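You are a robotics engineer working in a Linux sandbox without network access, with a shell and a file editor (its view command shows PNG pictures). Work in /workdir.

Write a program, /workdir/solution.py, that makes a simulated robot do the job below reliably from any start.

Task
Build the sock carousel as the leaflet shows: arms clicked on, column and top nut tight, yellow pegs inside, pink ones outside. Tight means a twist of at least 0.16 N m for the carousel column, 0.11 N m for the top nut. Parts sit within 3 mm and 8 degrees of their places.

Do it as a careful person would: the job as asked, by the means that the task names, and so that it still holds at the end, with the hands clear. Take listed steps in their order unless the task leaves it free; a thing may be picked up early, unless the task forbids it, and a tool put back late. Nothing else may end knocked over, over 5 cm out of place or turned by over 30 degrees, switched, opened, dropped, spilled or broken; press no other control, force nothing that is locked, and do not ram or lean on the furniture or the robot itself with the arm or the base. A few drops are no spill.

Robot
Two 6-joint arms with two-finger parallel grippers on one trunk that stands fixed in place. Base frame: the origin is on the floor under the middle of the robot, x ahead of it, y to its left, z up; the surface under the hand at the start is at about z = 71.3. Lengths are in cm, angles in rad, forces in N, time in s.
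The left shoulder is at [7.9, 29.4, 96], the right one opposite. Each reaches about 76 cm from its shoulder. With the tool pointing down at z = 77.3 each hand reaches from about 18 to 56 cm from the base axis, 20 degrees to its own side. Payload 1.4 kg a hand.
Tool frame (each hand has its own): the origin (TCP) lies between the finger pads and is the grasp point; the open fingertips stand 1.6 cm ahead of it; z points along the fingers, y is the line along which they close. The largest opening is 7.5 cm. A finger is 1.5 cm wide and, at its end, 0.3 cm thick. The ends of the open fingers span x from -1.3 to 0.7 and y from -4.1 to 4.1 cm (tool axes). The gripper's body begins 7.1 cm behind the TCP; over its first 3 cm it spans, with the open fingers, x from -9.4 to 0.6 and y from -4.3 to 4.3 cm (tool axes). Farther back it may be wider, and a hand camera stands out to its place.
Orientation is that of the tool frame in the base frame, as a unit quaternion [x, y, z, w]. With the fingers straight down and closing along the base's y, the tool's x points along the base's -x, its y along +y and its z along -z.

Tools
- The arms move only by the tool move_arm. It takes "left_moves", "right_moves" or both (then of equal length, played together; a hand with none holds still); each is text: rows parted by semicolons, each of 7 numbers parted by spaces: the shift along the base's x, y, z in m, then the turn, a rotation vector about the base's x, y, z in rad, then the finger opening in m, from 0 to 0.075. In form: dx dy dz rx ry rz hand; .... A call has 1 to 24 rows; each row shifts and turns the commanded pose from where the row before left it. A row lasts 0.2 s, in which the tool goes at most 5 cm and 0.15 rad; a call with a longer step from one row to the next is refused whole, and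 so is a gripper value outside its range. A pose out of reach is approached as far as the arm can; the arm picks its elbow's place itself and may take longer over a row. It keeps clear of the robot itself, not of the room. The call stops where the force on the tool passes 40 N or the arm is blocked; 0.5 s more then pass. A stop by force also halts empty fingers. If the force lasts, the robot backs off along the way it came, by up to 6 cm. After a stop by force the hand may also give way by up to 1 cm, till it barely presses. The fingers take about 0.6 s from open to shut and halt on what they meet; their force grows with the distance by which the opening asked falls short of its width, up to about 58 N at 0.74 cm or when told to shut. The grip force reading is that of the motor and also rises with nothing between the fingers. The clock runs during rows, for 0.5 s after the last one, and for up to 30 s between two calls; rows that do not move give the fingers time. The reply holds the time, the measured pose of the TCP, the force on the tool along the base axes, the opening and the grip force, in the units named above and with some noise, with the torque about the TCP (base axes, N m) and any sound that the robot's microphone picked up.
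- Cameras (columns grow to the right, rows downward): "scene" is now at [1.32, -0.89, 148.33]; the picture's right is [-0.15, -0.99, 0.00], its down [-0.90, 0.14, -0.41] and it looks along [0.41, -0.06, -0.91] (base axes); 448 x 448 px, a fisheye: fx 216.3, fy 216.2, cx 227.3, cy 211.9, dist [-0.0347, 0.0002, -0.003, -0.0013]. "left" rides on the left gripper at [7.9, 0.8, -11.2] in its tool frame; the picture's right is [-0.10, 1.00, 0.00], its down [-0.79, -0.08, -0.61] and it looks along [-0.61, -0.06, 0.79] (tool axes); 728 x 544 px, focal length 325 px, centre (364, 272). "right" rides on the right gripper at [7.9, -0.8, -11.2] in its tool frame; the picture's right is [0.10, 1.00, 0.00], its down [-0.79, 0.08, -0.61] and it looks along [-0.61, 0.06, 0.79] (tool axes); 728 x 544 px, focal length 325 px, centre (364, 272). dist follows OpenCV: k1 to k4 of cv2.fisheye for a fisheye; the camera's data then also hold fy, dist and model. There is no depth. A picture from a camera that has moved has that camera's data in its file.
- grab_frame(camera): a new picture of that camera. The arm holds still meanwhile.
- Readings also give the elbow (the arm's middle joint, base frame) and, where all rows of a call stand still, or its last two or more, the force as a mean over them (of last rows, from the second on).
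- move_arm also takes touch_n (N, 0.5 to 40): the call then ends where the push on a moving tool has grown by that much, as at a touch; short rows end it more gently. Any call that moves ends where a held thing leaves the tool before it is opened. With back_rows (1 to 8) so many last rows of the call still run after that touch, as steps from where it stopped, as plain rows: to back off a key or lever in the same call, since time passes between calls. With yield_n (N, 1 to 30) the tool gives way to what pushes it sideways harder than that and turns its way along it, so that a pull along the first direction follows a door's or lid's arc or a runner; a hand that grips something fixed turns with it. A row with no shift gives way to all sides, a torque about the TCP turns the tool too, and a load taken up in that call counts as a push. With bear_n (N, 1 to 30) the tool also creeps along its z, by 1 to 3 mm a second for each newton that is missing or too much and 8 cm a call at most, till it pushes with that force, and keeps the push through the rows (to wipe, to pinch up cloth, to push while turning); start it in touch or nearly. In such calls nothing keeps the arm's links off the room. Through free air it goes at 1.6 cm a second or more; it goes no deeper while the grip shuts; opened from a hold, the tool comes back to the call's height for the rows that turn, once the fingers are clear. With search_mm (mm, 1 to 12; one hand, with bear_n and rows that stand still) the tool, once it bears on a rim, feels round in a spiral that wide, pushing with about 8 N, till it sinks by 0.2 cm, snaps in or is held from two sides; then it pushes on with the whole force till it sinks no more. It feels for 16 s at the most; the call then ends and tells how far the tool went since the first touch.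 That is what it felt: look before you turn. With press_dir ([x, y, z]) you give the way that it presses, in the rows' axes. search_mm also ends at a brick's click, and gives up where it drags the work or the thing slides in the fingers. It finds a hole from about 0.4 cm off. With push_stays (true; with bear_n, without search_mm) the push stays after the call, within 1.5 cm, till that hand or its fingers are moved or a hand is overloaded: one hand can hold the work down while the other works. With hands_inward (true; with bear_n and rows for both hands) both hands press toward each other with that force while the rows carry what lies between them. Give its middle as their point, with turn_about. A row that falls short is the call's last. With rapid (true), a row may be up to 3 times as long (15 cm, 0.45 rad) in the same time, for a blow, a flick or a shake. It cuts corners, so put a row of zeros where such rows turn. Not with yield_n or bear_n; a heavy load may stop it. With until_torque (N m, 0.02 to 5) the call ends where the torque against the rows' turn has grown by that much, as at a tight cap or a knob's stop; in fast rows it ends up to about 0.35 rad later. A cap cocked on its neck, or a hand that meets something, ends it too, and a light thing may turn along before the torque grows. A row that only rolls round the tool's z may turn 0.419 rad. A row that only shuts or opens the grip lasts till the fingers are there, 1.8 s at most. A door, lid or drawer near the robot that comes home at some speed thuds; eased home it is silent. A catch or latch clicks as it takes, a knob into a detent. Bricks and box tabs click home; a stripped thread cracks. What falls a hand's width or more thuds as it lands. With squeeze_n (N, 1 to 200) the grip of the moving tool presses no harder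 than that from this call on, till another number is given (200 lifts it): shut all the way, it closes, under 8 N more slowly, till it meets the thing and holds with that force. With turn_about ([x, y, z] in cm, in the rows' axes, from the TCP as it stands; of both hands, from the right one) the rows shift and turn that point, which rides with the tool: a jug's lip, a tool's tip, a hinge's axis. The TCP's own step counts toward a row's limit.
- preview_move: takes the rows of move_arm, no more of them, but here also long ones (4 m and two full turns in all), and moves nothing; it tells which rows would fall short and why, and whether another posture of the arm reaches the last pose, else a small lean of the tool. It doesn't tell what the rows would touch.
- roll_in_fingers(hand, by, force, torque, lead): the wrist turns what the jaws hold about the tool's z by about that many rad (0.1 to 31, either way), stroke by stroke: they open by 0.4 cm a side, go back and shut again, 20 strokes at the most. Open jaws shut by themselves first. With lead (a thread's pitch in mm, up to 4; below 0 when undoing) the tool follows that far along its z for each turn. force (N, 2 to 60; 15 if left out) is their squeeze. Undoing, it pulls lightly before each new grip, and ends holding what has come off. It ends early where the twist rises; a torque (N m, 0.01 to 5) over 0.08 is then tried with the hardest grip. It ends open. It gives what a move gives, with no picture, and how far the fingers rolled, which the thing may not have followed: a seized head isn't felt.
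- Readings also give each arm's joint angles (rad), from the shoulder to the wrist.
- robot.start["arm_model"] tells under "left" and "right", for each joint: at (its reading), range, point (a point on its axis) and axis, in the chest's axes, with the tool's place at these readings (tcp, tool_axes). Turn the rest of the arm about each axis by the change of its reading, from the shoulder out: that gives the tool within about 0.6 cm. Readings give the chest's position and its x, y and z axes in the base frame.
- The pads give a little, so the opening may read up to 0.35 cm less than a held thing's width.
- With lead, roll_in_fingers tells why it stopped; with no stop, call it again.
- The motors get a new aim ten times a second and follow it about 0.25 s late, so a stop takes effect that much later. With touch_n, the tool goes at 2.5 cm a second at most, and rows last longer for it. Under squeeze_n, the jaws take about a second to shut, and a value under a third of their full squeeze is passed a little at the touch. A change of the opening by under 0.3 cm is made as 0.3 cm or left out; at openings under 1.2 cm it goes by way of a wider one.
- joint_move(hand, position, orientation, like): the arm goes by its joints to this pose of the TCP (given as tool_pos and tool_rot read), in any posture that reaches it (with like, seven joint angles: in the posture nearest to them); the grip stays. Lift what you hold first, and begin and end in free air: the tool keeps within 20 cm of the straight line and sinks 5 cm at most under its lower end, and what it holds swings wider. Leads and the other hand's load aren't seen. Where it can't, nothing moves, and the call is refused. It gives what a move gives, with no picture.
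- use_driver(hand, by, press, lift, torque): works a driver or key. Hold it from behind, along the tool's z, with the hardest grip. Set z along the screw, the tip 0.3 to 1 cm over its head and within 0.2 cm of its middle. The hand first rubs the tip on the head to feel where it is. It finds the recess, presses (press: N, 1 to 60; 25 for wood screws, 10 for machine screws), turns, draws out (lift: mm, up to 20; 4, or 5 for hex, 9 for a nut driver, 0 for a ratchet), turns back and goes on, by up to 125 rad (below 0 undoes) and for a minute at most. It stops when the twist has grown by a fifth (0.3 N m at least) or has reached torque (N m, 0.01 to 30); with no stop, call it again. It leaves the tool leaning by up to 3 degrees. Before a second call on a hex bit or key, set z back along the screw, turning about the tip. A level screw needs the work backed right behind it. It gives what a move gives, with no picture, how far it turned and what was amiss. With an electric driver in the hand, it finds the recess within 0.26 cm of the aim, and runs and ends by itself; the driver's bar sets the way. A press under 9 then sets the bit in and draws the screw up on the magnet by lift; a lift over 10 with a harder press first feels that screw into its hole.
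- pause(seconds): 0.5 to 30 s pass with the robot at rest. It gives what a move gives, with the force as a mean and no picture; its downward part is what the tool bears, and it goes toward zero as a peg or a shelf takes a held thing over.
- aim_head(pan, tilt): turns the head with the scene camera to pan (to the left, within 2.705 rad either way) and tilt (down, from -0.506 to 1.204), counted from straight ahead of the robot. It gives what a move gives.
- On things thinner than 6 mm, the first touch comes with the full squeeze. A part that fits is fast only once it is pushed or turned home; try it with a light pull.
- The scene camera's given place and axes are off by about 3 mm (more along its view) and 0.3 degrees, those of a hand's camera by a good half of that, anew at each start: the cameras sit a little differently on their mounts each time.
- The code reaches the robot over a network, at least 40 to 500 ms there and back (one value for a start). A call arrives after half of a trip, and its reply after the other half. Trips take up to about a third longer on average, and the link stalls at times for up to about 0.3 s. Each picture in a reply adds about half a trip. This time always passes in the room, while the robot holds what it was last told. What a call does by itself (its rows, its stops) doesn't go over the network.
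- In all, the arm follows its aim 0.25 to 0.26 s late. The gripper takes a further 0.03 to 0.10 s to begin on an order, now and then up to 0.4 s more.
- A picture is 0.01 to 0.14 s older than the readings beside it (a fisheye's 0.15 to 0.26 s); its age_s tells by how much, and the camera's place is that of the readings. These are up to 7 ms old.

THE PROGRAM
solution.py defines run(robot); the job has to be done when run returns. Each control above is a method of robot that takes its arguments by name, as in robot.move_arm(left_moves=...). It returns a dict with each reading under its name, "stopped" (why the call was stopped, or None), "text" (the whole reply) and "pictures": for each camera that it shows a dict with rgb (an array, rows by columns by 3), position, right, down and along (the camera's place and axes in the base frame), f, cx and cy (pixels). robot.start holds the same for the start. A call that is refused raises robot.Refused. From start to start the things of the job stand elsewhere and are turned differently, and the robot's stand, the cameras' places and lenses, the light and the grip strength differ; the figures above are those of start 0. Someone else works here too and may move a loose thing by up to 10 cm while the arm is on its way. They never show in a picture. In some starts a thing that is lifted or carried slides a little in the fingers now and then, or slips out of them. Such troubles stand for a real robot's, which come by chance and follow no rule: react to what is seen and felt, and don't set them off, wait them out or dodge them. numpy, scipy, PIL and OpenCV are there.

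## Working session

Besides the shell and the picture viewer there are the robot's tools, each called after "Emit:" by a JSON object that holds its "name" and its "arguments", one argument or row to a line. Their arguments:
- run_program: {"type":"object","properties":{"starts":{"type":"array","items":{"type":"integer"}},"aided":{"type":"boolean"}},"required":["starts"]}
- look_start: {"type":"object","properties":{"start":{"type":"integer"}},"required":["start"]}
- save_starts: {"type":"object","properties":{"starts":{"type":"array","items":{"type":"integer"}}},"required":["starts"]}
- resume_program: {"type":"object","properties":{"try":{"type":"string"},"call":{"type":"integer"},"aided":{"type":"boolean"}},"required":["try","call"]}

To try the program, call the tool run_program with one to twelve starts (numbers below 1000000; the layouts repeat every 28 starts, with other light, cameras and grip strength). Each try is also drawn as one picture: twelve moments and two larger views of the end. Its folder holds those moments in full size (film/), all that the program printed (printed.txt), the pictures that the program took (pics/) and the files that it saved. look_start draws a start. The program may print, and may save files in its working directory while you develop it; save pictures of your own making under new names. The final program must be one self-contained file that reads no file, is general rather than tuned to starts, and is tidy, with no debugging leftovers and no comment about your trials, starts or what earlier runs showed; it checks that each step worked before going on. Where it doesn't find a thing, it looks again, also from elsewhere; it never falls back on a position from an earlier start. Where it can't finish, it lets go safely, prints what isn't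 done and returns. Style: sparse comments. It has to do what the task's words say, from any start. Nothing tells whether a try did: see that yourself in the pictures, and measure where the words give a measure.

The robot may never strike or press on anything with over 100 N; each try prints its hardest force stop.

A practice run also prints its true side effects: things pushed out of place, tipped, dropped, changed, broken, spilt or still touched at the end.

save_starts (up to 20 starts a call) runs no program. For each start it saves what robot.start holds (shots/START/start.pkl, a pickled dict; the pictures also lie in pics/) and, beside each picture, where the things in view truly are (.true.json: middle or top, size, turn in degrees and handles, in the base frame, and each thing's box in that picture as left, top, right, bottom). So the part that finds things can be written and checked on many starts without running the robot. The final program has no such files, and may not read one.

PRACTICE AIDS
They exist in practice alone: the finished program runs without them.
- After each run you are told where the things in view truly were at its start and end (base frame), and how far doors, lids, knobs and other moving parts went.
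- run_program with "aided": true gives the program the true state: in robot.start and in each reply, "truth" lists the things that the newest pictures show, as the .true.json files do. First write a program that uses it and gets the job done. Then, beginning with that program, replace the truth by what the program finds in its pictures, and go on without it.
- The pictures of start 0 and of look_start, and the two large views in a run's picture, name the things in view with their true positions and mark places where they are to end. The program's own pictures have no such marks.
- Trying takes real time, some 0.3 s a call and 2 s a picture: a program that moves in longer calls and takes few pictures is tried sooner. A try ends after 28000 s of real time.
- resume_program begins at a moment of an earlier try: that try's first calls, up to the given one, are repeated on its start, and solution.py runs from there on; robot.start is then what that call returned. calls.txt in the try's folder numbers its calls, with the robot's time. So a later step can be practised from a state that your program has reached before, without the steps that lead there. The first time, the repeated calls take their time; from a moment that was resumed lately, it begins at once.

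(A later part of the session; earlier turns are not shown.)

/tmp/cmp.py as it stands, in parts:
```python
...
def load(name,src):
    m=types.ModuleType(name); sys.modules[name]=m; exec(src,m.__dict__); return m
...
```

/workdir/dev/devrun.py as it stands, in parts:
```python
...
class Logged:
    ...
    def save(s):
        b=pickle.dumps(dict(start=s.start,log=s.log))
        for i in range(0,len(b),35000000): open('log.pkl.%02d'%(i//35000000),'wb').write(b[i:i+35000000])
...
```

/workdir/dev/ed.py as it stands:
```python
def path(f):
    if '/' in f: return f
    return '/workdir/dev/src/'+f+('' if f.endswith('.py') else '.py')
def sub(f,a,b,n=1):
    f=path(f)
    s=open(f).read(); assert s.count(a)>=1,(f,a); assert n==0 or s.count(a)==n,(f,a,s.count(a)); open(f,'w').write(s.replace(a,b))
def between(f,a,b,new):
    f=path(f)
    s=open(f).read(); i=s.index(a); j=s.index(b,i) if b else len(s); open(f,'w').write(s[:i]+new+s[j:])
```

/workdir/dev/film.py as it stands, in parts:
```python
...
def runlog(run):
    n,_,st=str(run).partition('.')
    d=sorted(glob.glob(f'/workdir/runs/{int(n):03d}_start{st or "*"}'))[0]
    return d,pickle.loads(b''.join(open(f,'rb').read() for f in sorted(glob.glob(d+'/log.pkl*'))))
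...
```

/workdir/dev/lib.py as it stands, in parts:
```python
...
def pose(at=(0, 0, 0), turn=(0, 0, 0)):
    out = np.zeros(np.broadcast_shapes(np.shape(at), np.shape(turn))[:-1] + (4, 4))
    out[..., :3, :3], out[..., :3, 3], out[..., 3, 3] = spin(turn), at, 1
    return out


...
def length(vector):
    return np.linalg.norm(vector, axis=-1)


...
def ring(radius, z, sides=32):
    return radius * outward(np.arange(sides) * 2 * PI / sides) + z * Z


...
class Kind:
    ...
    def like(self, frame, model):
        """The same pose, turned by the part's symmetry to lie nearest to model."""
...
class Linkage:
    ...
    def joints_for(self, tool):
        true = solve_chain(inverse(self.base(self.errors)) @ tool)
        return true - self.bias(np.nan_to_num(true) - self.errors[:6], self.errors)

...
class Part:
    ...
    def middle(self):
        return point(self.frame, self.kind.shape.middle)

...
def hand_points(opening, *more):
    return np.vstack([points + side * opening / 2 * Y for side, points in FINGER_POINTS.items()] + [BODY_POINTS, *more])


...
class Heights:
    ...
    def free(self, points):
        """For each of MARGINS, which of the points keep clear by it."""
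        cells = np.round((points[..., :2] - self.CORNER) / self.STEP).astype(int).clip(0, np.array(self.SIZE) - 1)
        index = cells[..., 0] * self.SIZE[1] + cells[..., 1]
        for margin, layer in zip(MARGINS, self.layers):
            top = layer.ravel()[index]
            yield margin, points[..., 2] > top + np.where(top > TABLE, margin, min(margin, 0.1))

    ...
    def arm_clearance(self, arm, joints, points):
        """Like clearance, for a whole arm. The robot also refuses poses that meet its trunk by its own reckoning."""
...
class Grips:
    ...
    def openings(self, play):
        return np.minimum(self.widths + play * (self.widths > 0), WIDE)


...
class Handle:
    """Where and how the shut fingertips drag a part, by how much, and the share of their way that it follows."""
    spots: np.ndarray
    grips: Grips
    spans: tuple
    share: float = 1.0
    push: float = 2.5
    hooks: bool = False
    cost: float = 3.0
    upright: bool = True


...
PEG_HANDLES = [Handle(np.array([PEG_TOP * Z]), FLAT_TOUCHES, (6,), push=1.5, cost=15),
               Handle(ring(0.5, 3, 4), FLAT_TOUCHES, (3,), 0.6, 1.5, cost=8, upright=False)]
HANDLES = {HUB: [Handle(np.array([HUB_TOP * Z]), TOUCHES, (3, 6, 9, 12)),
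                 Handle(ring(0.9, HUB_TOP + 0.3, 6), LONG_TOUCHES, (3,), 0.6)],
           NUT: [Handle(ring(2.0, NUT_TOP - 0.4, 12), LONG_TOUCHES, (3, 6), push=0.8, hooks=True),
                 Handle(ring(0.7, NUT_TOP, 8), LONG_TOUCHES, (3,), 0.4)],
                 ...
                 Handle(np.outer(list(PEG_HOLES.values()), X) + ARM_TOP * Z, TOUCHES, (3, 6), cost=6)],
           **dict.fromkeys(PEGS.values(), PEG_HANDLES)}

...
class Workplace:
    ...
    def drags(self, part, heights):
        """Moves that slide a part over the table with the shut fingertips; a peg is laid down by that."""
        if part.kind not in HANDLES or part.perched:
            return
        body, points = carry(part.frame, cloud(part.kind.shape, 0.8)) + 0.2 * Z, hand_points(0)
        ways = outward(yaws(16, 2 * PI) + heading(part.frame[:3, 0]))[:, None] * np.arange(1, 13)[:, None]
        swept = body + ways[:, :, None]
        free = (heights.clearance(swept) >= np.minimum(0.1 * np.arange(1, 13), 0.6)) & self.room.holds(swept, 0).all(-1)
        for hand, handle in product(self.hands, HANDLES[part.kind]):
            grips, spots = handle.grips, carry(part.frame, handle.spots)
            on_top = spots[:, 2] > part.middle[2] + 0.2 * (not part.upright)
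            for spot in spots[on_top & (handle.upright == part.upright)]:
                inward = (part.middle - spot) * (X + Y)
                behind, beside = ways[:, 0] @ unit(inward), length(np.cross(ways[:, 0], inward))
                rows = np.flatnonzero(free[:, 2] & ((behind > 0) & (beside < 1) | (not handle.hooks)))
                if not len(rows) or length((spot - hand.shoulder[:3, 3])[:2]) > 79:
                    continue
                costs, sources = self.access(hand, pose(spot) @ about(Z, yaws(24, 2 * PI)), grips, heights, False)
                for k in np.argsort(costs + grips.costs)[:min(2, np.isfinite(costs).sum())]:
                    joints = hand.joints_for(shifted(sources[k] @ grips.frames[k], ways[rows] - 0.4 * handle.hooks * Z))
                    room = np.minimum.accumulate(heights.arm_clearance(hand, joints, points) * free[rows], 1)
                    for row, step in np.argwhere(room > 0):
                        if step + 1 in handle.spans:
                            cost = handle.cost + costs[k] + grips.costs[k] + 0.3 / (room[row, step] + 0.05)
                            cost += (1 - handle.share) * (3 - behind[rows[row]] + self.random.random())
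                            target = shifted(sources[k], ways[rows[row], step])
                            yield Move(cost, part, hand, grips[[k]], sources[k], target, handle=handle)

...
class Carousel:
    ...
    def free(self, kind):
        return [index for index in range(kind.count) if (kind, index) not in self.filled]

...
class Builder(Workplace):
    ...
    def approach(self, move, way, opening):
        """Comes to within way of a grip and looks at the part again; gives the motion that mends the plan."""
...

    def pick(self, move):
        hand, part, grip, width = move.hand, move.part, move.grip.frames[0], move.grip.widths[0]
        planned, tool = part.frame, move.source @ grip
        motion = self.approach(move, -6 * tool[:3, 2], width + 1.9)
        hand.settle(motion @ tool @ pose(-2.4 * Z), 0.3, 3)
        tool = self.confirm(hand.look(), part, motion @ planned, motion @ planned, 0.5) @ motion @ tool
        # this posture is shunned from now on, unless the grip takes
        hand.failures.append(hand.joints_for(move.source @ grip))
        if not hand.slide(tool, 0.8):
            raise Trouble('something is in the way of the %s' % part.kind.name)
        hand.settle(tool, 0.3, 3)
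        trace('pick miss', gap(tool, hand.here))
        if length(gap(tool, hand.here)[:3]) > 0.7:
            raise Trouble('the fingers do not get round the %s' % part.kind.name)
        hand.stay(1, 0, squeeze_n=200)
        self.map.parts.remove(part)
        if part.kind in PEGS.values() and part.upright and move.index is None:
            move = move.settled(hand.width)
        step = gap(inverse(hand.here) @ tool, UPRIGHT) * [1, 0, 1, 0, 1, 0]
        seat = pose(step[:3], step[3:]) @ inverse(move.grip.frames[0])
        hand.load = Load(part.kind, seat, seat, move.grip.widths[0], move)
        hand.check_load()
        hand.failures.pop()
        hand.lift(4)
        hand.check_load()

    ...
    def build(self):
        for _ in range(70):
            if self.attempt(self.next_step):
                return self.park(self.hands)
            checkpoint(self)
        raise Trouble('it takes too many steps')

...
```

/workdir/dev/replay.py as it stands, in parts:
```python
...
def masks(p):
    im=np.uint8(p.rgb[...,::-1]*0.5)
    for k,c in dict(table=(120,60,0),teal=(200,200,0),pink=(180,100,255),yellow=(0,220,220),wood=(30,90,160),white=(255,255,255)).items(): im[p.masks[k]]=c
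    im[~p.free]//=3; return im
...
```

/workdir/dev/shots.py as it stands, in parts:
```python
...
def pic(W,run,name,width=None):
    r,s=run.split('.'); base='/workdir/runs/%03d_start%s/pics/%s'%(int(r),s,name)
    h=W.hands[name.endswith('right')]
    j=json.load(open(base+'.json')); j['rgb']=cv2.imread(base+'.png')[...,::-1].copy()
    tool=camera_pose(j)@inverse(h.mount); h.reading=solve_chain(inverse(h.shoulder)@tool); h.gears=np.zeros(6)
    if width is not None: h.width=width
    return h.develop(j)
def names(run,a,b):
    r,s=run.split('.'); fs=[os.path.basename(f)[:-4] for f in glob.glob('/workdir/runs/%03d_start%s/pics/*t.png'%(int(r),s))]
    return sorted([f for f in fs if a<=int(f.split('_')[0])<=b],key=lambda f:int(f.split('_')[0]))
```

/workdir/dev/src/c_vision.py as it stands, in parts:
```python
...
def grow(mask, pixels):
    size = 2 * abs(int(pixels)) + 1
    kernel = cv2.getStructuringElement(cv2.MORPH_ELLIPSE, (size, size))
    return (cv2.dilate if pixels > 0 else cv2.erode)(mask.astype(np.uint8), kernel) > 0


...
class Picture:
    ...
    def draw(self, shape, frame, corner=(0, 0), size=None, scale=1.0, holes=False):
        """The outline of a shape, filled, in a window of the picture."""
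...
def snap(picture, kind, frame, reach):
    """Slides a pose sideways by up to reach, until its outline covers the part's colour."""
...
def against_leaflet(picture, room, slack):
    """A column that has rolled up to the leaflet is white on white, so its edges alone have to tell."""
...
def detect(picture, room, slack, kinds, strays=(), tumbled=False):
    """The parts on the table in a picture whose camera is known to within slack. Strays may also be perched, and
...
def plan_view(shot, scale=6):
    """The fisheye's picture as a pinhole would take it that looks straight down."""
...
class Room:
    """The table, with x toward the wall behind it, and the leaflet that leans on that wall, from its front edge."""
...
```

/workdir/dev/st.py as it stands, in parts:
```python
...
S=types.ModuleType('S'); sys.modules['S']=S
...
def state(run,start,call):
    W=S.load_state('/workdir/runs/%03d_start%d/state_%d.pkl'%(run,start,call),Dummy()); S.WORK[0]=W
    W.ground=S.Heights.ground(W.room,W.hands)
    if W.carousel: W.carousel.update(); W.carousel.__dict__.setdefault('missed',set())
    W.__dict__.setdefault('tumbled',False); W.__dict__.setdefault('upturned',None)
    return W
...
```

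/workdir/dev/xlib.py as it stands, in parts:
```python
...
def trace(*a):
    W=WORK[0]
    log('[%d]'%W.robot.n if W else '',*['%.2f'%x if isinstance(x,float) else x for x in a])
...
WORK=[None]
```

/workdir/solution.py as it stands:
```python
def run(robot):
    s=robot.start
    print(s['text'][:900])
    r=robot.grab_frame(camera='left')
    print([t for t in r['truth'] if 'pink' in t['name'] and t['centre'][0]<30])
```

```bash
cd /workdir; cat dev/shots.py; cat dev/st.py; cat dev/go; cat dev/build.py; ls dev; ls runs | tail -30
```

```text
from st import *
import json,glob,os
def pic(W,run,name,width=None):
    r,s=run.split('.'); base='/workdir/runs/%03d_start%s/pics/%s'%(int(r),s,name)
    h=W.hands[name.endswith('right')]
    j=json.load(open(base+'.json')); j['rgb']=cv2.imread(base+'.png')[...,::-1].copy()
    tool=camera_pose(j)@inverse(h.mount); h.reading=solve_chain(inverse(h.shoulder)@tool); h.gears=np.zeros(6)
    if width is not None: h.width=width
    return h.develop(j)
def names(run,a,b):
    r,s=run.split('.'); fs=[os.path.basename(f)[:-4] for f in glob.glob('/workdir/runs/%03d_start%s/pics/*t.png'%(int(r),s))]
    return sorted([f for f in fs if a<=int(f.split('_')[0])<=b],key=lambda f:int(f.split('_')[0]))
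import sys; sys.path.insert(0,'/workdir/dev')
import build,types
S=types.ModuleType('S'); sys.modules['S']=S
exec(compile(build.source(['/workdir/dev/devrun.py','/workdir/dev/xlib.py']),'S','exec'),S.__dict__)
S.QUIET=False
class Dummy:
    n=0; truth=None
    class Refused(Exception): pass
def state(run,start,call):
    W=S.load_state('/workdir/runs/%03d_start%d/state_%d.pkl'%(run,start,call),Dummy()); S.WORK[0]=W
    W.ground=S.Heights.ground(W.room,W.hands)
    if W.carousel: W.carousel.update(); W.carousel.__dict__.setdefault('missed',set())
    W.__dict__.setdefault('tumbled',False); W.__dict__.setdefault('upturned',None)
    return W
globals().update({k:v for k,v in S.__dict__.items() if not k.startswith('__')})
#!/bin/bash
# dev/go [RUN CALL [code]] : build solution.py that resumes from a saved state (or runs from the start)
cd /workdir
if [ -n "$1" ]; then d=$(ls -d runs/$(printf %03d ${1%%.*})_start$( [[ $1 == *.* ]] && echo ${1##*.} || echo '*')); echo $d; boot="robot,W=boot(robot,'/workdir/$d/state_$2.pkl')"; else boot="robot=Logged(robot); W=WORK[0]=Builder(robot)"; fi
cat > /tmp/main.py <<EOT
def run(robot):
    $boot
    try:
        ${3:-W.build()}
    except Exception: traceback.print_exc(file=sys.stdout)
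    robot.save()
EOT
python3 dev/build.py dev/devrun.py dev/xlib.py /tmp/x.py /tmp/main.py && python3 -c "import solution" && python3 -m pyflakes solution.py 2>/dev/null | head
import glob,sys,types
def source(extra=()):
    return ''.join(open(f).read() for f in sorted(glob.glob('/workdir/dev/src/[a-z]_*.py'))+list(extra))
def module():
    open('/workdir/dev/lib.py','w').write(source())
if __name__=='__main__':
    module(); open('/workdir/solution.py','w').write(source(sys.argv[1:]).rstrip()+'\n')
a.png
an1.py
armdb.py
b.png
ba0.py
ba1.pkl
ba1.py
base.py
brief.py
build.py
calfit.py
calls.py
cmp.py
coarse.pkl
colstat.py
devrun.py
dips.py
dips2.py
ed.py
endpegs.py
events.py
explore1.py
explore2.py
explore3.py
explore4.py
explore5.py
explore6.py
film.py
final.py
final071.py
final_main.py
fit0.py
go
helddb.py
heldstat.py
jl.py
joints.py
kin.py
lay.py
lay0.png
lay1.png
lib.py
lint.py
looks47_1.pkl
looks47_2.pkl
looks47_3.pkl
looks47_3_699.pkl
looks47_3_739.pkl
looks47_3_894.pkl
looks47_5.pkl
lying.py
maperr.py
models0.py
mounts.py
moved.py
near.py
notes.py
nutdb.py
ortho.py
ov.py
ov0.py
ovs.py
p
pegdb.py
pics.py
play.pkl
plot.py
pnp.py
pnp6.pkl
pnp7.1.pkl
pnp7.10.pkl
pnp7.17.pkl
py
rect.py
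replay.py
resurvey.py
rotdb.py
sheet.py
shots.py
sim.py
simall
slant.py
src
src047
src051
src055
src057
src059
src060
src061
src063
src066
src067
src070
src071
st.py
sum.py
survey.py
survey0.png
survey1.png
survey2.png
t_a.py
t_bias.py
t_col.py
t_foot.py
t_held.py
t_held2.py
t_lie.py
t_map.py
t_nut.py
t_play.py
t_play2.py
t_room.py
t_rot.py
t_rot2.py
t_yaw.py
tight.py
tr
truth.pkl
truthdb.py
txt.py
wrap.py
x1.py
x10.py
x2.py
x3.py
x4.py
x5.py
x6.py
x7.py
x8.py
x9.py
x_drop.py
x_proud.py
xlib.py
zoom.py
070_start39
070_start44
070_start48
070_start52
070_start53
070_start62
070_start73
070_start74
070_start78
070_start79
070_start81
071_start84
071_start85
071_start86
071_start87
071_start88
071_start89
071_start90
071_start91
071_start92
071_start93
071_start94
071_start95
072_start84
072_start91
072_start92
073_start91
074_start91
075_start91
076_start91
```

```bash
cd /workdir; cat > /tmp/t.py <<'EOF'
from shots import *
import time,glob,re
S.QUIET=True
tot=0; hits=0; tt=0
for d in sorted(glob.glob('/workdir/runs/070_start*')+glob.glob('/workdir/runs/072_start*')):
    r,s=re.findall(r'(\d+)_start(\d+)',d)[0]
    sts=sorted(int(re.findall(r'state_(\d+)',f)[0]) for f in glob.glob(d+'/state_*.pkl'))
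    W=state(int(r),int(s),sts[0]); run='%s.%s'%(int(r),s)
    col=W.map.of(COLUMN)
    for n in names(run,1,24):
        p=pic(W,run,n,7.5); t=time.time()
        o=against_leaflet(p,W.room,0.25); tt+=time.time()-t; tot+=1
        if o: hits+=1; print(run,n,o[0].score,o[0].seen,o[0].vote,o[0].frame[:3,3].round(1),col[0].frame[:3,3].round(1) if col else None)
print(tot,hits,tt/tot)
EOF
dev/py /tmp/t.py
```

```text
76 0 0.13330643427999397
```

```bash
cd /workdir; df -h . | tail -1; ls runs/071_start85/pics | head -8; cat > /tmp/t.py <<'EOF'
from shots import *
import time,glob,re
S.QUIET=True
tot=0; hits=0; tt=0
sts=sorted(int(re.findall(r'state_(\d+)',f)[0]) for f in glob.glob('/workdir/runs/072_start84/state_*.pkl'))
W=state(72,84,sts[0])
for h in W.hands: h.errors=USUAL_ERRORS.copy()
for d in sorted(glob.glob('/workdir/runs/071_start*')):
    r,s=re.findall(r'(\d+)_start(\d+)',d)[0]; run='%s.%s'%(int(r),s)
    f=sorted(glob.glob(d+'/pics/*scene.png'))[1][:-4]
    j=json.load(open(f+'.json')); j['rgb']=cv2.imread(f+'.png')[...,::-1].copy()
    room=Room(plan_view(j))
    for n in names(run,1,60):
        p=pic(W,run,n,7.5); t=time.time()
        o=against_leaflet(p,room,0.6); tt+=time.time()-t; tot+=1
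        if o: hits+=1; print(run,n,o[0].score,o[0].seen,o[0].vote,o[0].frame[:3,3].round(1))
print(tot,hits,tt/tot)
EOF
dev/py /tmp/t.py
```

```text
/dev/vda        252G   21G   62G  25% /
000_left.json
000_left.png
000_right.json
000_right.png
000_scene.json
000_scene.png
008_scene.json
008_scene.png
71.92 016_left 0.834827648124993 0.8743229410970839 0.7180744809044664 [ 56.6 -15.   75.7]
202 1 0.1270966376408492
```

```bash
cd /workdir; ls runs/071_start92; cat runs/071_start92/printed.txt | head -30; ls runs/071_start92/pics | grep png | head -60 | tr '\n' ' '; grep -i column runs/072_start92/trace.txt | head -12 | cut -c1-220
```

```text
calls.txt
film
film.png
pics
printed.txt
solution.py
Trying again: the column is not where it was
Trying again: the column is not held properly
Trying again: no hand can take hold of the column
Trying again: no hand can take hold of the column
Trying again: the column is not where it was
Trying again: the column is not to be seen
Trying again: the column is not to be seen
Trying again: the column is not to be seen
Trying again: no hand can take hold of the column
Trying again: the column is not to be seen
Trying again: the column is not to be seen
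Trying again: the column is not to be seen
Trying again: the column is not to be seen
Trying again: the column is not to be seen
Stopped: too many setbacks. Not done: column (1), hub (1), arm (4), nut (1), yellow peg (4), pink peg (4), tightening the column, tightening the nut.
000_left.png 000_right.png 000_scene.png 008_scene.png 009_scene.png 013_left.png 016_left.png 018_left.png 021_left.png 023_left.png 026_left.png 030_left.png 032_left.png 039_right.png 041_right.png 044_right.png 046_right.png 049_right.png 052_right.png 054_right.png 057_right.png 061_right.png 063_right.png 066_right.png 068_right.png 077_right.png 081_scene.png 085_right.png 087_right.png 090_right.png 093_scene.png 096_right.png 099_right.png 102_right.png 105_right.png 107_right.png 110_right.png 112_right.png 114_right.png 120_left.png 124_scene.png 127_right.png 130_right.png 132_right.png 138_left.png 143_right.png 146_right.png 149_right.png 151_scene.png 155_left.png 161_right.png 163_right.png 165_right.png 168_right.png 170_right.png 172_right.png 178_left.png 183_right.png 185_right.png 188_right.png [45] move column 6.35 right [-1.22] [1.45] [2.85] None [ 55.72 -20.32  75.57]
[47] confirm column 0.85 163.26 0.69 0.96 [-0.1   0.14 -0.01  0.    0.    0.  ] [ 0.    0.01 -0.01]
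[50] confirm column 0.87 187.35 0.64 0.95 [-0.01 -0.07 -0.   -0.    0.   -0.  ] [ 0.  0. -0.]
[67] move column 2.67 left [1.31] [0.86] [2.85] 0 [28.36 -6.05 75.59]
[72] confirm column 0.81 164.40 0.96 1.00 [ 0.18  0.03 -0.03 -0.01  0.   -0.  ] [ 0.   -0.   -0.01]
[76] confirm column 0.80 178.95 0.95 1.00 [-0.14 -0.08 -0.09 -0.    0.   -0.01] [ 0.01 -0.02 -0.09]
   [82] met 0.69/92 dz -0.42 spun [0. 0. 0.] [0. 0. 0.] [(36.0, 0)]  ERR column lean 75 along 0.07 prior -0.07 lat 0.02
   [89] met 0.50/142 dz 0.07 spun [0. 0. 0.] [0. 0. 0.] [(36.0, 0)]  ERR column lean 75 along -0.03 prior -0.14 lat 0.35
   [91] met 0.88/145 dz -0.32 spun [0. 0. 0.] [0. 0. 0.] [(36.0, 0)]  ERR column lean 75 along 0.06 prior -0.06 lat 0.08
   [93] met 0.72/138 dz -0.45 spun [0. 0. 0.] [0. 0. 0.] [(36.0, 0)]  ERR column lean 75 along -0.23 prior -0.37 lat 0.69
   [100] met 0.84/154 dz -0.26 spun [0. 0. 0.] [0. 0. 0.] [(36.0, 0)]  ERR column lean 75 along -0.03 prior -0.18 lat 0.07
   [107] met 0.81/151 dz -0.25 spun [0. 0. 0.] [0. 0. 0.] [(36.0, 0)]  ERR column lean 75 along 0.32 prior 0.19 lat 0.23
```

```bash
cd /workdir; cat > /tmp/e.py <<'EOF'
from ed import *
sub('e_space','''    """Where and how the shut fingertips drag a part, by how much, and the share of their way that it follows."""
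''','''    """Where and how the shut fingertips drag a part, by how much, and the share of their way that it follows.
    hooks: they push it from behind, at most so far off its middle. band: the spots' heights over that middle."""
''')
sub('e_space','''    hooks: bool = False
    cost: float = 3.0
    upright: bool = True
''','''    hooks: float = 0.0
    cost: float = 3.0
    upright: bool = True
    band: tuple = (0, 9)
''')
sub('e_space','1.5, cost=8, upright=False)]','1.5, cost=8, upright=False, band=(0.2, 9))]')
sub('e_space','hooks=True','hooks=1',2)
sub('e_space','''           **dict.fromkeys(PEGS.values(), PEG_HANDLES)}''','''           COLUMN: [Handle(ring(1.6, COLUMN_TOP / 2, 36), LONG_TOUCHES, (3,), 0.9, 0.4, 0.3, 15, False, (0.65, 0.9))],
           **dict.fromkeys(PEGS.values(), PEG_HANDLES)}''')
sub('g_job','''            on_top = spots[:, 2] > part.middle[2] + 0.2 * (not part.upright)
            for spot in spots[on_top & (handle.upright == part.upright)]:
''','''            within = np.digitize(spots[:, 2] - part.middle[2], handle.band) == 1
            for spot in spots[within & (handle.upright == part.upright)]:
''')
sub('g_job','(beside < 1) | (not handle.hooks)','(beside < handle.hooks) | (not handle.hooks)')
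sub('g_job','''        for hand, handle in product(self.hands, HANDLES[part.kind]):
''','''        free[:, 0] = True
        for hand, handle in product(self.hands, HANDLES[part.kind]):
''')
EOF
dev/py /tmp/e.py; sed -n 55,100p runs/071_start92/calls.txt | cut -c1-150; cat /tmp/x.py | head; sed -n 1,80p dev/devrun.py
```

```text
55 109.5 s move_arm
56 110.4 s move_arm
57 112.5 s move_arm
58 113.9 s move_arm
59 115.9 s move_arm
60 115.9 s grab_frame
61 117.0 s joint_move
62 122.4 s move_arm
63 122.5 s grab_frame
64 125.2 s joint_move
65 129.2 s move_arm
66 129.2 s grab_frame
67 133.3 s move_arm
68 133.4 s grab_frame
69 137.6 s move_arm
70 137.7 s grab_frame
71 151.8 s move_arm
72 151.9 s grab_frame
73 154.6 s joint_move
74 158.6 s move_arm
75 158.7 s grab_frame
76 163.7 s move_arm
77 163.8 s grab_frame
78 169.4 s move_arm
79 170.8 s move_arm
80 170.9 s grab_frame
81 175.9 s move_arm
82 176.0 s grab_frame
83 180.7 s move_arm
84 180.7 s grab_frame
85 186.1 s move_arm
86 186.1 s grab_frame
87 190.3 s move_arm
88 190.3 s grab_frame
89 192.3 s move_arm
90 192.4 s grab_frame
91 196.7 s move_arm
92 197.4 s joint_move
93 202.8 s move_arm
94 204.2 s move_arm
95 204.3 s grab_frame
96 218.9 s move_arm
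97 220.2 s move_arm
98 220.3 s grab_frame
99 223.0 s joint_move
100 226.8 s move_arm

import pickle,time,sys,io,traceback
np.set_printoptions(precision=2,suppress=True,linewidth=200)
class Logged:
    def __init__(s,robot,base=0):
        s._r=robot; s.start=robot.start; s.Refused=robot.Refused; s.log=[]; s.n=base; s.truth=robot.start.get('truth')
    def __getattr__(s,name):
        def f(**kw):
            try: r=getattr(s._r,name)(**kw)
            except s.Refused as e:
                s.n+=1; s.log.append(dict(kind=name,kw=kw,refused=str(e),n=s.n)); raise
            s.n+=1; s.truth=r.get('truth',s.truth); d=dict(r)
            if d.get('pictures'): d['pictures']={c:dict(p,rgb=cv2.imencode('.png',p['rgb'])[1]) for c,p in d['pictures'].items()}
            s.log.append(dict(kind=name,kw=kw,r=d,n=s.n)); return r
        return f
    def save(s):
        b=pickle.dumps(dict(start=s.start,log=s.log))
        for i in range(0,len(b),35000000): open('log.pkl.%02d'%(i//35000000),'wb').write(b[i:i+35000000])
def _registry():
    g=globals(); reg={'kind%d'%i:k for i,k in enumerate(KINDS)}
    reg.update({'cls'+n:v for n,v in g.items() if isinstance(v,type) and v.__module__==Hand.__module__})
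    return reg
def dump_state(obj,name):
    reg={id(v):k for k,v in _registry().items()}
    class P(pickle.Pickler):
        def persistent_id(s,o):
            if isinstance(o,Logged): return 'robot'
            if isinstance(o,(Picture,Heights)): return 'none'
            return reg.get(id(o))
    P(open(name,'wb')).dump(obj)
def load_state(name,robot):
    reg=_registry(); reg['robot']=robot; reg['none']=None
    class U(pickle.Unpickler):
        def persistent_load(s,k): return reg[k]
    return U(open(name,'rb')).load()
def true_things(robot,word): return [t for t in robot.truth or [] if word in t['name']]
```

```bash
cd /workdir; cat > /tmp/e.py <<'EOF'
from ed import *
sub('h_build','''    def pick(self, move):
        hand, part, grip, width = move.hand, move.part, move.grip.frames[0], move.grip.widths[0]
        planned, tool = part.frame, move.source @ grip
        motion = self.approach(move, -6 * tool[:3, 2], width + 1.9)
''','''    def opening_for(self, move):
        """A part that is gripped askew needs a wider opening, as far as its neighbours leave room for that."""
        hand, part, heights = move.hand, move.part, self.heights(move.part)
        joints = hand.joints_for(move.source @ move.grip.frames[0] @ pose(np.outer([0, 1.5, 3.6, 6], -Z)))
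        askew = abs(gap(part.kind.like(move.source, part.frame), part.frame)[5])

        def room(play):
            outside = heights.arm_clearance(hand, joints, hand_points(move.grip.openings(play)[0])).min()
            return min(outside + 0.2, play / 2 - 0.6 * askew, 0.9)
        return move.grip.widths[0] + max((1.9, 2.3, 2.7, 3.1), key=room)

    def pick(self, move):
        hand, part, grip = move.hand, move.part, move.grip.frames[0]
        planned, tool = part.frame, move.source @ grip
        motion = self.approach(move, -6 * tool[:3, 2], self.opening_for(move))
        trace('opening', hand.told - move.grip.widths[0])
''')
EOF
dev/py /tmp/e.py; dev/go "" "" "[(W.attempt(W.next_step), checkpoint(W)) for _ in range(9) if not (W.carousel and W.carousel.count(COLUMN))]"
```

```text
(no output)
```

Emit:
{"name": "resume_program", "arguments": {
  "try": "071_start92",
  "call": 60,
  "aided": true
}}

```text
start 92: the program crashed; ended at 116 s after 0 calls; force stops 0; side effects: none; picture: runs/077_start92/film.png
truly, at the start (base frame, cm): weighted carousel foot middle [41.0, -8.5, 75.8], turned -105.0 degrees; carousel hub middle [54.4, -37.5, 75.1], turned 36.0 degrees; carousel arm middle [36.8, -55.8, 74.5], turned -95.0 degrees; carousel arm middle [34.6, -30.2, 74.5], turned 87.0 degrees; carousel arm middle [40.1, -33.4, 74.5], turned -76.0 degrees; carousel arm middle [44.9, -30.0, 74.5], turned -92.0 degrees; yellow sock peg middle [31.2, -58.0, 76.6], turned 165.0 degrees; yellow sock peg middle [32.1, -22.3, 76.6], turned 131.0 degrees; yellow sock peg middle [55.7, -54.8, 76.6], turned 125.0 degrees; pink sock peg middle [55.3, -30.0, 76.6], turned -100.0 degrees; pink sock peg middle [29.5, -27.9, 76.6], turned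 163.0 degrees; pink sock peg middle [28.2, -35.2, 76.6], turned 62.0 degrees; pink sock peg middle [47.0, -20.4, 76.6], turned 174.0 degrees; carousel column middle [56.0, -20.0, 75.6], turned -90.0 degrees; top nut middle [44.6, -55.0, 75.0], turned -51.0 degrees; peg block middle [37.5, -44.5, 75.2], turned -90.0 degrees
truly, at the end (base frame, cm): weighted carousel foot middle [41.0, -8.5, 75.8], turned -105.0 degrees; carousel hub middle [54.4, -37.5, 75.1], turned 36.0 degrees; carousel arm middle [34.6, -30.2, 74.5], turned 87.0 degrees; carousel arm middle [40.1, -33.4, 74.5], turned -76.0 degrees; carousel arm middle [44.9, -30.0, 74.5], turned -92.0 degrees; yellow sock peg middle [32.1, -22.3, 76.6], turned 131.0 degrees; yellow sock peg middle [51.2, -21.3, 76.6], turned -145.0 degrees; yellow sock peg middle [55.7, -54.8, 76.6], turned 125.0 degrees; pink sock peg middle [29.5, -27.9, 76.6], turned 163.0 degrees; pink sock peg middle [28.2, -35.2, 76.6], turned 62.0 degrees; pink sock peg middle [47.0, -20.4, 76.6], turned 174.0 degrees; carousel column middle [58.3, -18.0, 75.6], turned 2.0 degrees; top nut middle [44.6, -55.0, 75.0], turned -51.0 degrees; carousel leaflet middle [69.4, -24.0, 87.3], turned -90.0 degrees; axle cap middle [59.5, 7.5, 74.7], turned 90.0 degrees; crank grip middle [48.5, 9.5, 75.7], turned 90.0 degrees
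Traceback (most recent call last):
  File "solution.py", line 3107, in run
    robot=Logged(robot); W=WORK[0]=Builder(robot)
                                   ~~~~~~~^^^^^^^
  File "solution.py", line 1637, in __init__
    self.hands = [Hand(robot, name) for name in ('left', 'right')]
                  ~~~~^^^^^^^^^^^^^
  File "solution.py", line 1428, in __init__
    super().__init__(name, robot.start)
    ~~~~~~~~~~~~~~~~^^^^^^^^^^^^^^^^^^^
  File "solution.py", line 844, in __init__
    self.mount = inverse(read_pose(start, name)) @ camera_pose(start['pictures'][name])
                                                               ~~~~~~~~~~~~~~~~~^^^^^^
KeyError: 'left'
```

```bash
cd /workdir; sed -n 50,85p dev/src/d_arm.py; cat > dev/fresh <<'EOF'
#!/bin/bash
# dev/fresh "code" : dev build with a fresh Builder for resuming an unaided try
cd /workdir
cat > /tmp/main.py <<EOT
def run(robot):
    for c in ('left','right'): robot.start.setdefault('pictures',{})[c]=robot.grab_frame(camera=c)['pictures'][c]
    robot=Logged(robot); W=WORK[0]=Builder(robot)
    try:
        ${1:-W.build()}
    except Exception: traceback.print_exc(file=sys.stdout)
    robot.save()
EOT
python3 dev/build.py dev/devrun.py dev/xlib.py /tmp/x.py /tmp/main.py && python3 -c "import solution"
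EOF
chmod +x dev/fresh; dev/fresh "[(W.attempt(W.next_step), checkpoint(W)) for _ in range(9) if not (W.carousel and W.carousel.count(COLUMN))]"
```

```text
    return pose(reply[name + '_tool_pos'], Rotation.from_quat(reply[name + '_tool_rot']).as_rotvec())


class Linkage:
    """One arm: where its readings put the tool, and where the tool truly is by the errors learnt so far."""

    def __init__(self, name, start):
        model = start['arm_model'][name]
        self.name, self.side = name, model['axis'][0][2]
        self.shoulder = pose(np.round(start['chest position'], 1) + [*model['point'][0][:2], 0])
        self.low, self.high = np.sort([self.from_reading(ends) for ends in np.array(model['range']).T], 0)
        self.low[2] = 0.42
        self.mount = inverse(read_pose(start, name)) @ camera_pose(start['pictures'][name])
        self.errors = USUAL_ERRORS.copy()

    def from_reading(self, reading):
        return (np.delete(reading, 2) - [0, 0, 0, 0, PI / 2, 0]) * [self.side, 1, 1, 1, self.side, self.side]

    def to_reading(self, joints):
        return np.insert(joints * [self.side, 1, 1, 1, self.side, self.side] + [0, 0, 0, 0, PI / 2, 0], 2, 0)

    def read_tool(self, joints):
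        return self.shoulder @ chain(joints)[-1]

    def base(self, errors):
        return self.shoulder @ pose(errors[..., 6:9], errors[..., 9:12])

    def links(self, joints, gears=0.0, errors=None):
        """gears tells for each joint, from -1 to 1, at which end of its play the motor stands."""
        errors = self.errors if errors is None else errors
        base = self.base(errors)
        return [base @ frame for frame in chain(joints + self.bias(joints, errors) + errors[..., 24:] * gears)]

    @staticmethod
    def bias(joints, errors):
        return errors[..., :6] + errors[..., 18:24] * weight_torques(joints)
```

Emit:
{"name": "resume_program", "arguments": {
  "try": "071_start92",
  "call": 60,
  "aided": true
}}

```text
start 92: the program ran to its end; ended at 1204 s after 530 calls; force stops 0; side effects: cr column is still touched; picture: runs/078_start92/film.png
truly, at the start (base frame, cm): weighted carousel foot middle [41.0, -8.5, 75.8], turned -105.0 degrees; carousel hub middle [54.4, -37.5, 75.1], turned 36.0 degrees; carousel arm middle [36.8, -55.8, 74.5], turned -95.0 degrees; carousel arm middle [34.6, -30.2, 74.5], turned 87.0 degrees; carousel arm middle [40.1, -33.4, 74.5], turned -76.0 degrees; carousel arm middle [44.9, -30.0, 74.5], turned -92.0 degrees; yellow sock peg middle [31.2, -58.0, 76.6], turned 165.0 degrees; yellow sock peg middle [32.1, -22.3, 76.6], turned 131.0 degrees; yellow sock peg middle [55.7, -54.8, 76.6], turned 125.0 degrees; pink sock peg middle [55.3, -30.0, 76.6], turned -100.0 degrees; pink sock peg middle [29.5, -27.9, 76.6], turned 163.0 degrees; pink sock peg middle [28.2, -35.2, 76.6], turned 62.0 degrees; pink sock peg middle [47.0, -20.4, 76.6], turned 174.0 degrees; carousel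 column middle [56.0, -20.0, 75.6], turned -90.0 degrees; top nut middle [44.6, -55.0, 75.0], turned -51.0 degrees; peg block middle [37.5, -44.5, 75.2], turned -90.0 degrees
truly, at the end (base frame, cm): weighted carousel foot middle [31.2, -10.3, 75.8], turned -105.0 degrees; carousel hub middle [54.4, -37.5, 75.1], turned 36.0 degrees; carousel arm middle [36.8, -55.8, 74.5], turned -95.0 degrees; carousel arm middle [34.6, -30.2, 74.5], turned 87.0 degrees; carousel arm middle [40.1, -33.4, 74.5], turned -76.0 degrees; carousel arm middle [44.9, -30.0, 74.5], turned -92.0 degrees; yellow sock peg middle [31.2, -58.0, 76.6], turned 165.0 degrees; yellow sock peg middle [40.5, -24.8, 76.7], turned -90.0 degrees; yellow sock peg middle [51.2, -21.3, 76.6], turned -145.0 degrees; yellow sock peg middle [55.7, -54.8, 76.6], turned 125.0 degrees; pink sock peg middle [55.3, -30.0, 76.6], turned -100.0 degrees; pink sock peg middle [29.5, -27.9, 76.6], turned 163.0 degrees; pink sock peg middle [28.2, -35.2, 76.6], turned 62.0 degrees; pink sock peg middle [47.0, -20.4, 76.6], turned 174.0 degrees; top nut middle [44.6, -55.0, 75.0], turned -51.0 degrees; peg block middle [37.5, -44.5, 75.2], turned -90.0 degrees
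Trying again: the carousel is not where it was
Trying again: the column is not where it was
Trying again: the column is not where it was
Trying again: the column is not to be seen
Trying again: the column is not to be seen
Trying again: the column is not to be seen
Trying again: the column is not to be seen
Trying again: the column is not to be seen
Trying again: the column is not to be seen
Trying again: the column is not to be seen
Trying again: the column is not to be seen
Trying again: the column is not to be seen
Trying again: the column is not to be seen
Trying again: the column is not to be seen
Trying again: the column is not to be seen
Traceback (most recent call last):
  File "solution.py", line 3110, in run
    [(W.attempt(W.next_step), checkpoint(W)) for _ in range(9) if not (W.carousel and W.carousel.count(COLUMN))]
      ~~~~~~~~~^^^^^^^^^^^^^
  File "solution.py", line 2849, in attempt
    raise Trouble('too many setbacks')
<run_path>.Trouble: too many setbacks
```

```bash
cd /workdir; grep -v "^   \|search" runs/078_start92/trace.txt | cut -c1-230 | head -70
```

```text
== state 45 t=207 cpu=18 []
[45] move column 14.44 right [-0.87] [1.08] [2.85] None [ 57.92 -18.26  75.69]
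[47] confirm column 0.80 170.99 0.64 1.00 [-0.    0.14 -0.05  0.    0.   -0.  ] [ 0.06  0.06 -0.04]
[47] opening 1.90
[50] confirm column 0.84 198.24 0.62 1.00 [-0.08 -0.04 -0.07 -0.   -0.    0.01] [ 0.1   0.11 -0.07]
[51] pick miss [ 0.09 -0.12  0.11 -0.   -0.    0.  ]
[55]    slip 0.64 0.82 0.62 0.72 [-0.51 -0.02  0.44  0.   -0.01 -0.  ]
[55]    held 0.64 154.00 [-1.7  -0.03  2.6 ]
[59]    land 0.58 0.57 [-3.5 -3.1  8.3]
[60]    land 0.28 0.47 [-1.5 -2.8  9.9]
[61]    land -0.02 0.44 [-4.2 -3.8 14.9]
[62] set down [([28.2, -5.2, 76.8], 1.0, 79, 73.8)]
== state 66 t=240 cpu=20 []
[66] move column 2.17 left [1.31] [0.86] [2.85] 0 [27.78 -6.01 75.65]
[72] confirm column 0.59 167.56 0.95 1.00 [-0.45  0.52  0.54 -0.05  0.    0.01] [ 0.02 -0.03 -0.18]
[72] opening 1.90
[76] confirm column 0.60 179.41 0.90 1.00 [-0.04 -0.04  0.22  0.    0.   -0.01] [-0.03  0.07  0.22]
[79] pick miss [-0.03  0.1  -0.25  0.    0.    0.  ]
[83]    held 0.81 108.00 [ 4.61 -0.11  3.14]
[83]    miss [-19.16   3.86   5.39   0.53   2.51  -0.  ]
[90]    held 0.81 107.00 [ 4.65 -0.1   3.04]
[90] TROUBLE the carousel is not where it was 
[93]    held 0.87 108.00 [ 4.61 -0.08  3.13]
[97]    land 1.19 1.42 [-0.8 -8.4  7.9]
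[98]    land 0.89 1.50 [-3.7  6.1  4.8]
[99] set down [([28.1, -5.7, 77.3], -1.0, 91, 75.1)]
[106] move yellow peg 6.82 right [0.] [0.07] [1.38] None [ 31.63 -22.5   76.66]
[109] confirm yellow peg 0.97 39.01 0.99 1.00 [ 0.15 -0.14 -0.29  0.   -0.    0.01] [-0.  0.  0.]
[109] opening 1.90
[111] confirm yellow peg 0.93 47.47 0.99 1.00 [-0.1   0.13  0.07 -0.   -0.   -0.01] [-0.02  0.02  0.07]
[112] pick miss [ 0.21  0.02 -0.07 -0.   -0.01 -0.  ]
[116]    held 0.97 36.01 [-0.27  0.03  6.01]
[120]    land 0.24 0.22 [0.4 0.  0.6]
[121]    land -0.06 0.04 [-3.5 -1.6  1.8]
[122]    land -0.36 -0.20 [0.7 1.1 4.4]
[123]    land -0.66 -0.23 [-0.9 -0.5  4.3]
[124] set down [([40.5, -24.9, 76.7], -90.0, 1, 74.0)]
== state 128 t=335 cpu=25 []
[128] move column 6.61 right [-0.87] [1.08] [2.85] None [27.56 -5.43 75.98]
[130] confirm column 0.09 151.92 0.34 0.40 [ 0.13  0.16  0.03 -0.    0.   -0.01] [-0.01 -0.04  0.03]
[130] TROUBLE the column is not where it was 
[132] move column 6.55 right [-0.87] [1.08] [2.85] None [27.56 -5.43 75.98]
[134] confirm column 0.09 153.39 0.29 0.38 [-0.08 -0.14 -0.03 -0.    0.   -0.01] [ 0.01  0.04 -0.03]
[134] TROUBLE the column is not where it was 
[170] TROUBLE the column is not to be seen 
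[209] TROUBLE the column is not to be seen 
[244] TROUBLE the column is not to be seen 
[277] TROUBLE the column is not to be seen 
[310] TROUBLE the column is not to be seen 
[344] TROUBLE the column is not to be seen 
[373] TROUBLE the column is not to be seen 
[403] TROUBLE the column is not to be seen 
[437] TROUBLE the column is not to be seen 
[471] TROUBLE the column is not to be seen 
[498] TROUBLE the column is not to be seen 
[528] TROUBLE the column is not to be seen 
```

View /workdir/runs/078_start92/film.png

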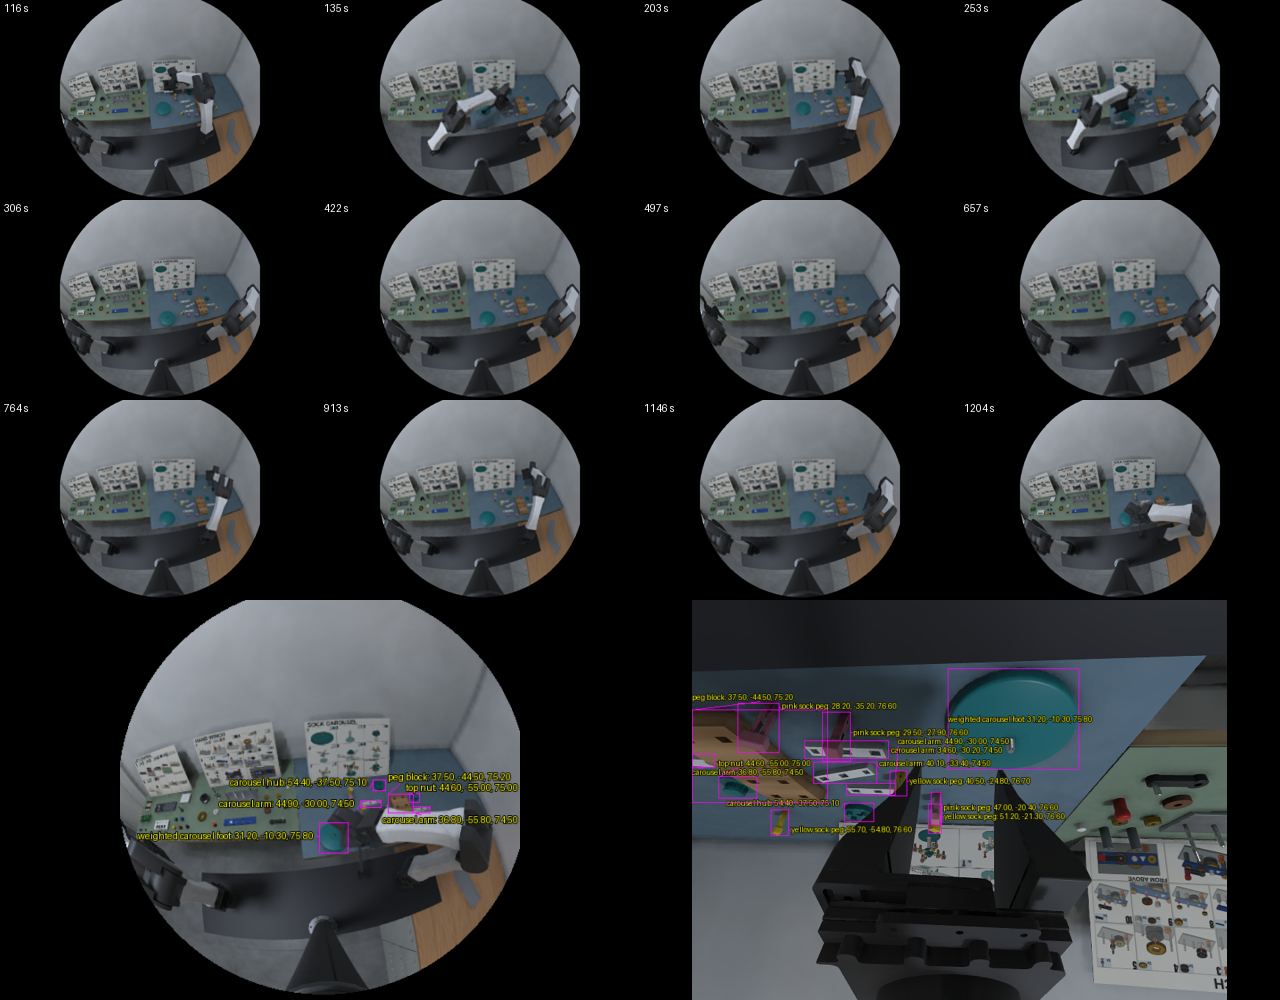

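```bash
cd /workdir; cat dev/moved.py | head -40; grep -l "carousel is not where" runs/*/printed.txt; ls runs | wc -l; sed -n 80,140p dev/devrun.py | cut -c1-200
```

```text
"""things that moved between two looks, while not near the fingers of a shut hand"""
import sys,numpy as np
from film import runlog
for run in sys.argv[1:]:
    d,L=runlog(run); last={}; T=open(d+'/trace.txt').read()
    import re; moves=[(int(m[1]),m[2]) for m in re.finditer(r'\[(\d+)\] move (\D+) \d',T)]
    for e in L['log']:
        if e['kind']!='grab_frame' or 'r' not in e: continue
        things={}
        for t in e['r'].get('truth') or []: things.setdefault(t['name'],[]).append(t)
        for name,ts in things.items():
            if not any(w in name for w in ('peg','arm','hub','nut','column','foot')): continue
            for t in ts:
                c=np.array(t['centre']); old=last.setdefault(name,[])
                if c[2]>80.5: continue
                k=min(old,key=lambda o:np.linalg.norm(o[0]-c),default=None)
                if k is not None and np.linalg.norm(k[0]-c)<0.45: k[1]=e['n']; continue
                if e['n']>45+L['log'][0]['n']:
                    cur=[w for n,w in moves if n<e['n']][-1:]
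                    if not cur or cur[0].split()[-1] not in name or 'block' in name: print(run,'call',e['n'],name,t['centre'],'tilt',t['tilt'],'was',k and k[0],'at',k and k[1],'during',cur)
                old.append([c,e['n']])
runs/047_start1/printed.txt
runs/047_start2/printed.txt
runs/047_start3/printed.txt
runs/051_start6/printed.txt
runs/055_start10/printed.txt
runs/055_start7/printed.txt
runs/056_start12/printed.txt
runs/056_start15/printed.txt
runs/058_start17/printed.txt
runs/058_start35/printed.txt
runs/059_start10/printed.txt
runs/059_start35/printed.txt
runs/066_start64/printed.txt
runs/078_start92/printed.txt
194
```

```bash
cd /workdir; cat > /tmp/t.py <<'EOF'
import sys,glob,re,os,numpy as np
from film import runlog
n=0
for d in sorted(glob.glob('/workdir/runs/0[5-7]*_start*')):
    if not glob.glob(d+'/log.pkl*'): continue
    r,s=re.findall(r'(\d+)_start(\d+)',d)[0]
    try: _,L=runlog('%d.%s'%(int(r),s))
    except Exception as e: continue
    last={}; n+=1
    for e in L['log']:
        for t in e.get('r',{}).get('truth') or []:
            if 'foot' in t['name'] or 'peg block' in t['name']:
                c=np.array(t['centre']); o=last.get(t['name'])
                if o is not None and np.linalg.norm(c-o[0])>2: print(d[-12:],t['name'],o[1],e['n'],o[0],c,flush=True)
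                last[t['name']]=(c,e['n'])
print(n)
EOF
dev/py /tmp/t.py
```

```text
/066_start81 weighted carousel foot 1039 1040 [23.6 21.4 75.8] [25.6 21.8 75.8]
/068_start81 weighted carousel foot 200 201 [23.8 21.7 76.6] [28.2 21.7 76.7]
/069_start81 weighted carousel foot 198 199 [23.7 21.6 76.6] [29.8 21.5 76.7]
/070_start53 weighted carousel foot 191 192 [23.8 21.5 76.5] [28.5 21.5 76.6]
/070_start81 weighted carousel foot 193 194 [23.6 21.5 76.5] [28.2 21.4 76.6]
/078_start92 weighted carousel foot 45 46 [41.  -8.5 75.8] [ 31.2 -10.3  75.8]
61
```

```bash
cd /workdir; ls runs/071_start85/film | head -30; ls -d runs/*/film | wc -l; cat > /tmp/t.py <<'EOF'
from shots import *
import time,glob,re
S.QUIET=True
for d in sorted(glob.glob('/workdir/runs/07[0-8]_start*')):
    r,s=re.findall(r'(\d+)_start(\d+)',d)[0]; run='%s.%s'%(int(r),s)
    fs=sorted(glob.glob(d+'/pics/*scene.json'))
    if len(fs)<2: continue
    f=fs[1][:-5]
    j=json.load(open(f+'.json')); j['rgb']=cv2.imread(f+'.png')[...,::-1].copy()
    plan=plan_view(j); room=Room(plan)
    foot=detect(plan,room,0.3,[FOOT]); foot=max(foot,key=lambda s:s.score).frame
    out=[]
    for g in sorted(glob.glob(d+'/film/*.png'))[1:]:
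        im=cv2.imread(g)[...,::-1].copy()
        if im.shape!=j['rgb'].shape: continue
        p=plan_view(dict(j,rgb=im))
        out.append('%.2f/%.1f'%(p.masks['table'][grow(p.draw(FOOT.shape,foot),-5)].mean(),length((snap(p,FOOT,foot,13)-foot)[:3,3])))
    print(run,' '.join(out))
EOF
dev/py /tmp/t.py
```

```text
00_0s.png
01_28s.png
02_93s.png
03_140s.png
04_216s.png
05_300s.png
06_459s.png
07_640s.png
08_792s.png
09_929s.png
10_1145s.png
11_1316s.png
71
70.34 
70.39 
70.44 
70.48 
70.52 
70.53 
70.62 
70.73 
70.74 
70.78 
70.79 
70.81 
71.84 
71.85 
71.86 
71.87 
71.88 
71.89 
71.90 
71.91 
71.92 
71.93 
71.94 
71.95 
72.84 
72.91 
72.92 
78.92 
```

```bash
cd /workdir; python3 -c "
import cv2
print(cv2.imread('runs/071_start85/film/08_792s.png').shape)"; sed -i "s/if im.shape!=j\['rgb'\].shape: continue/im=fix(im)/" /tmp/t.py
```

```text
(400, 640, 3)
```

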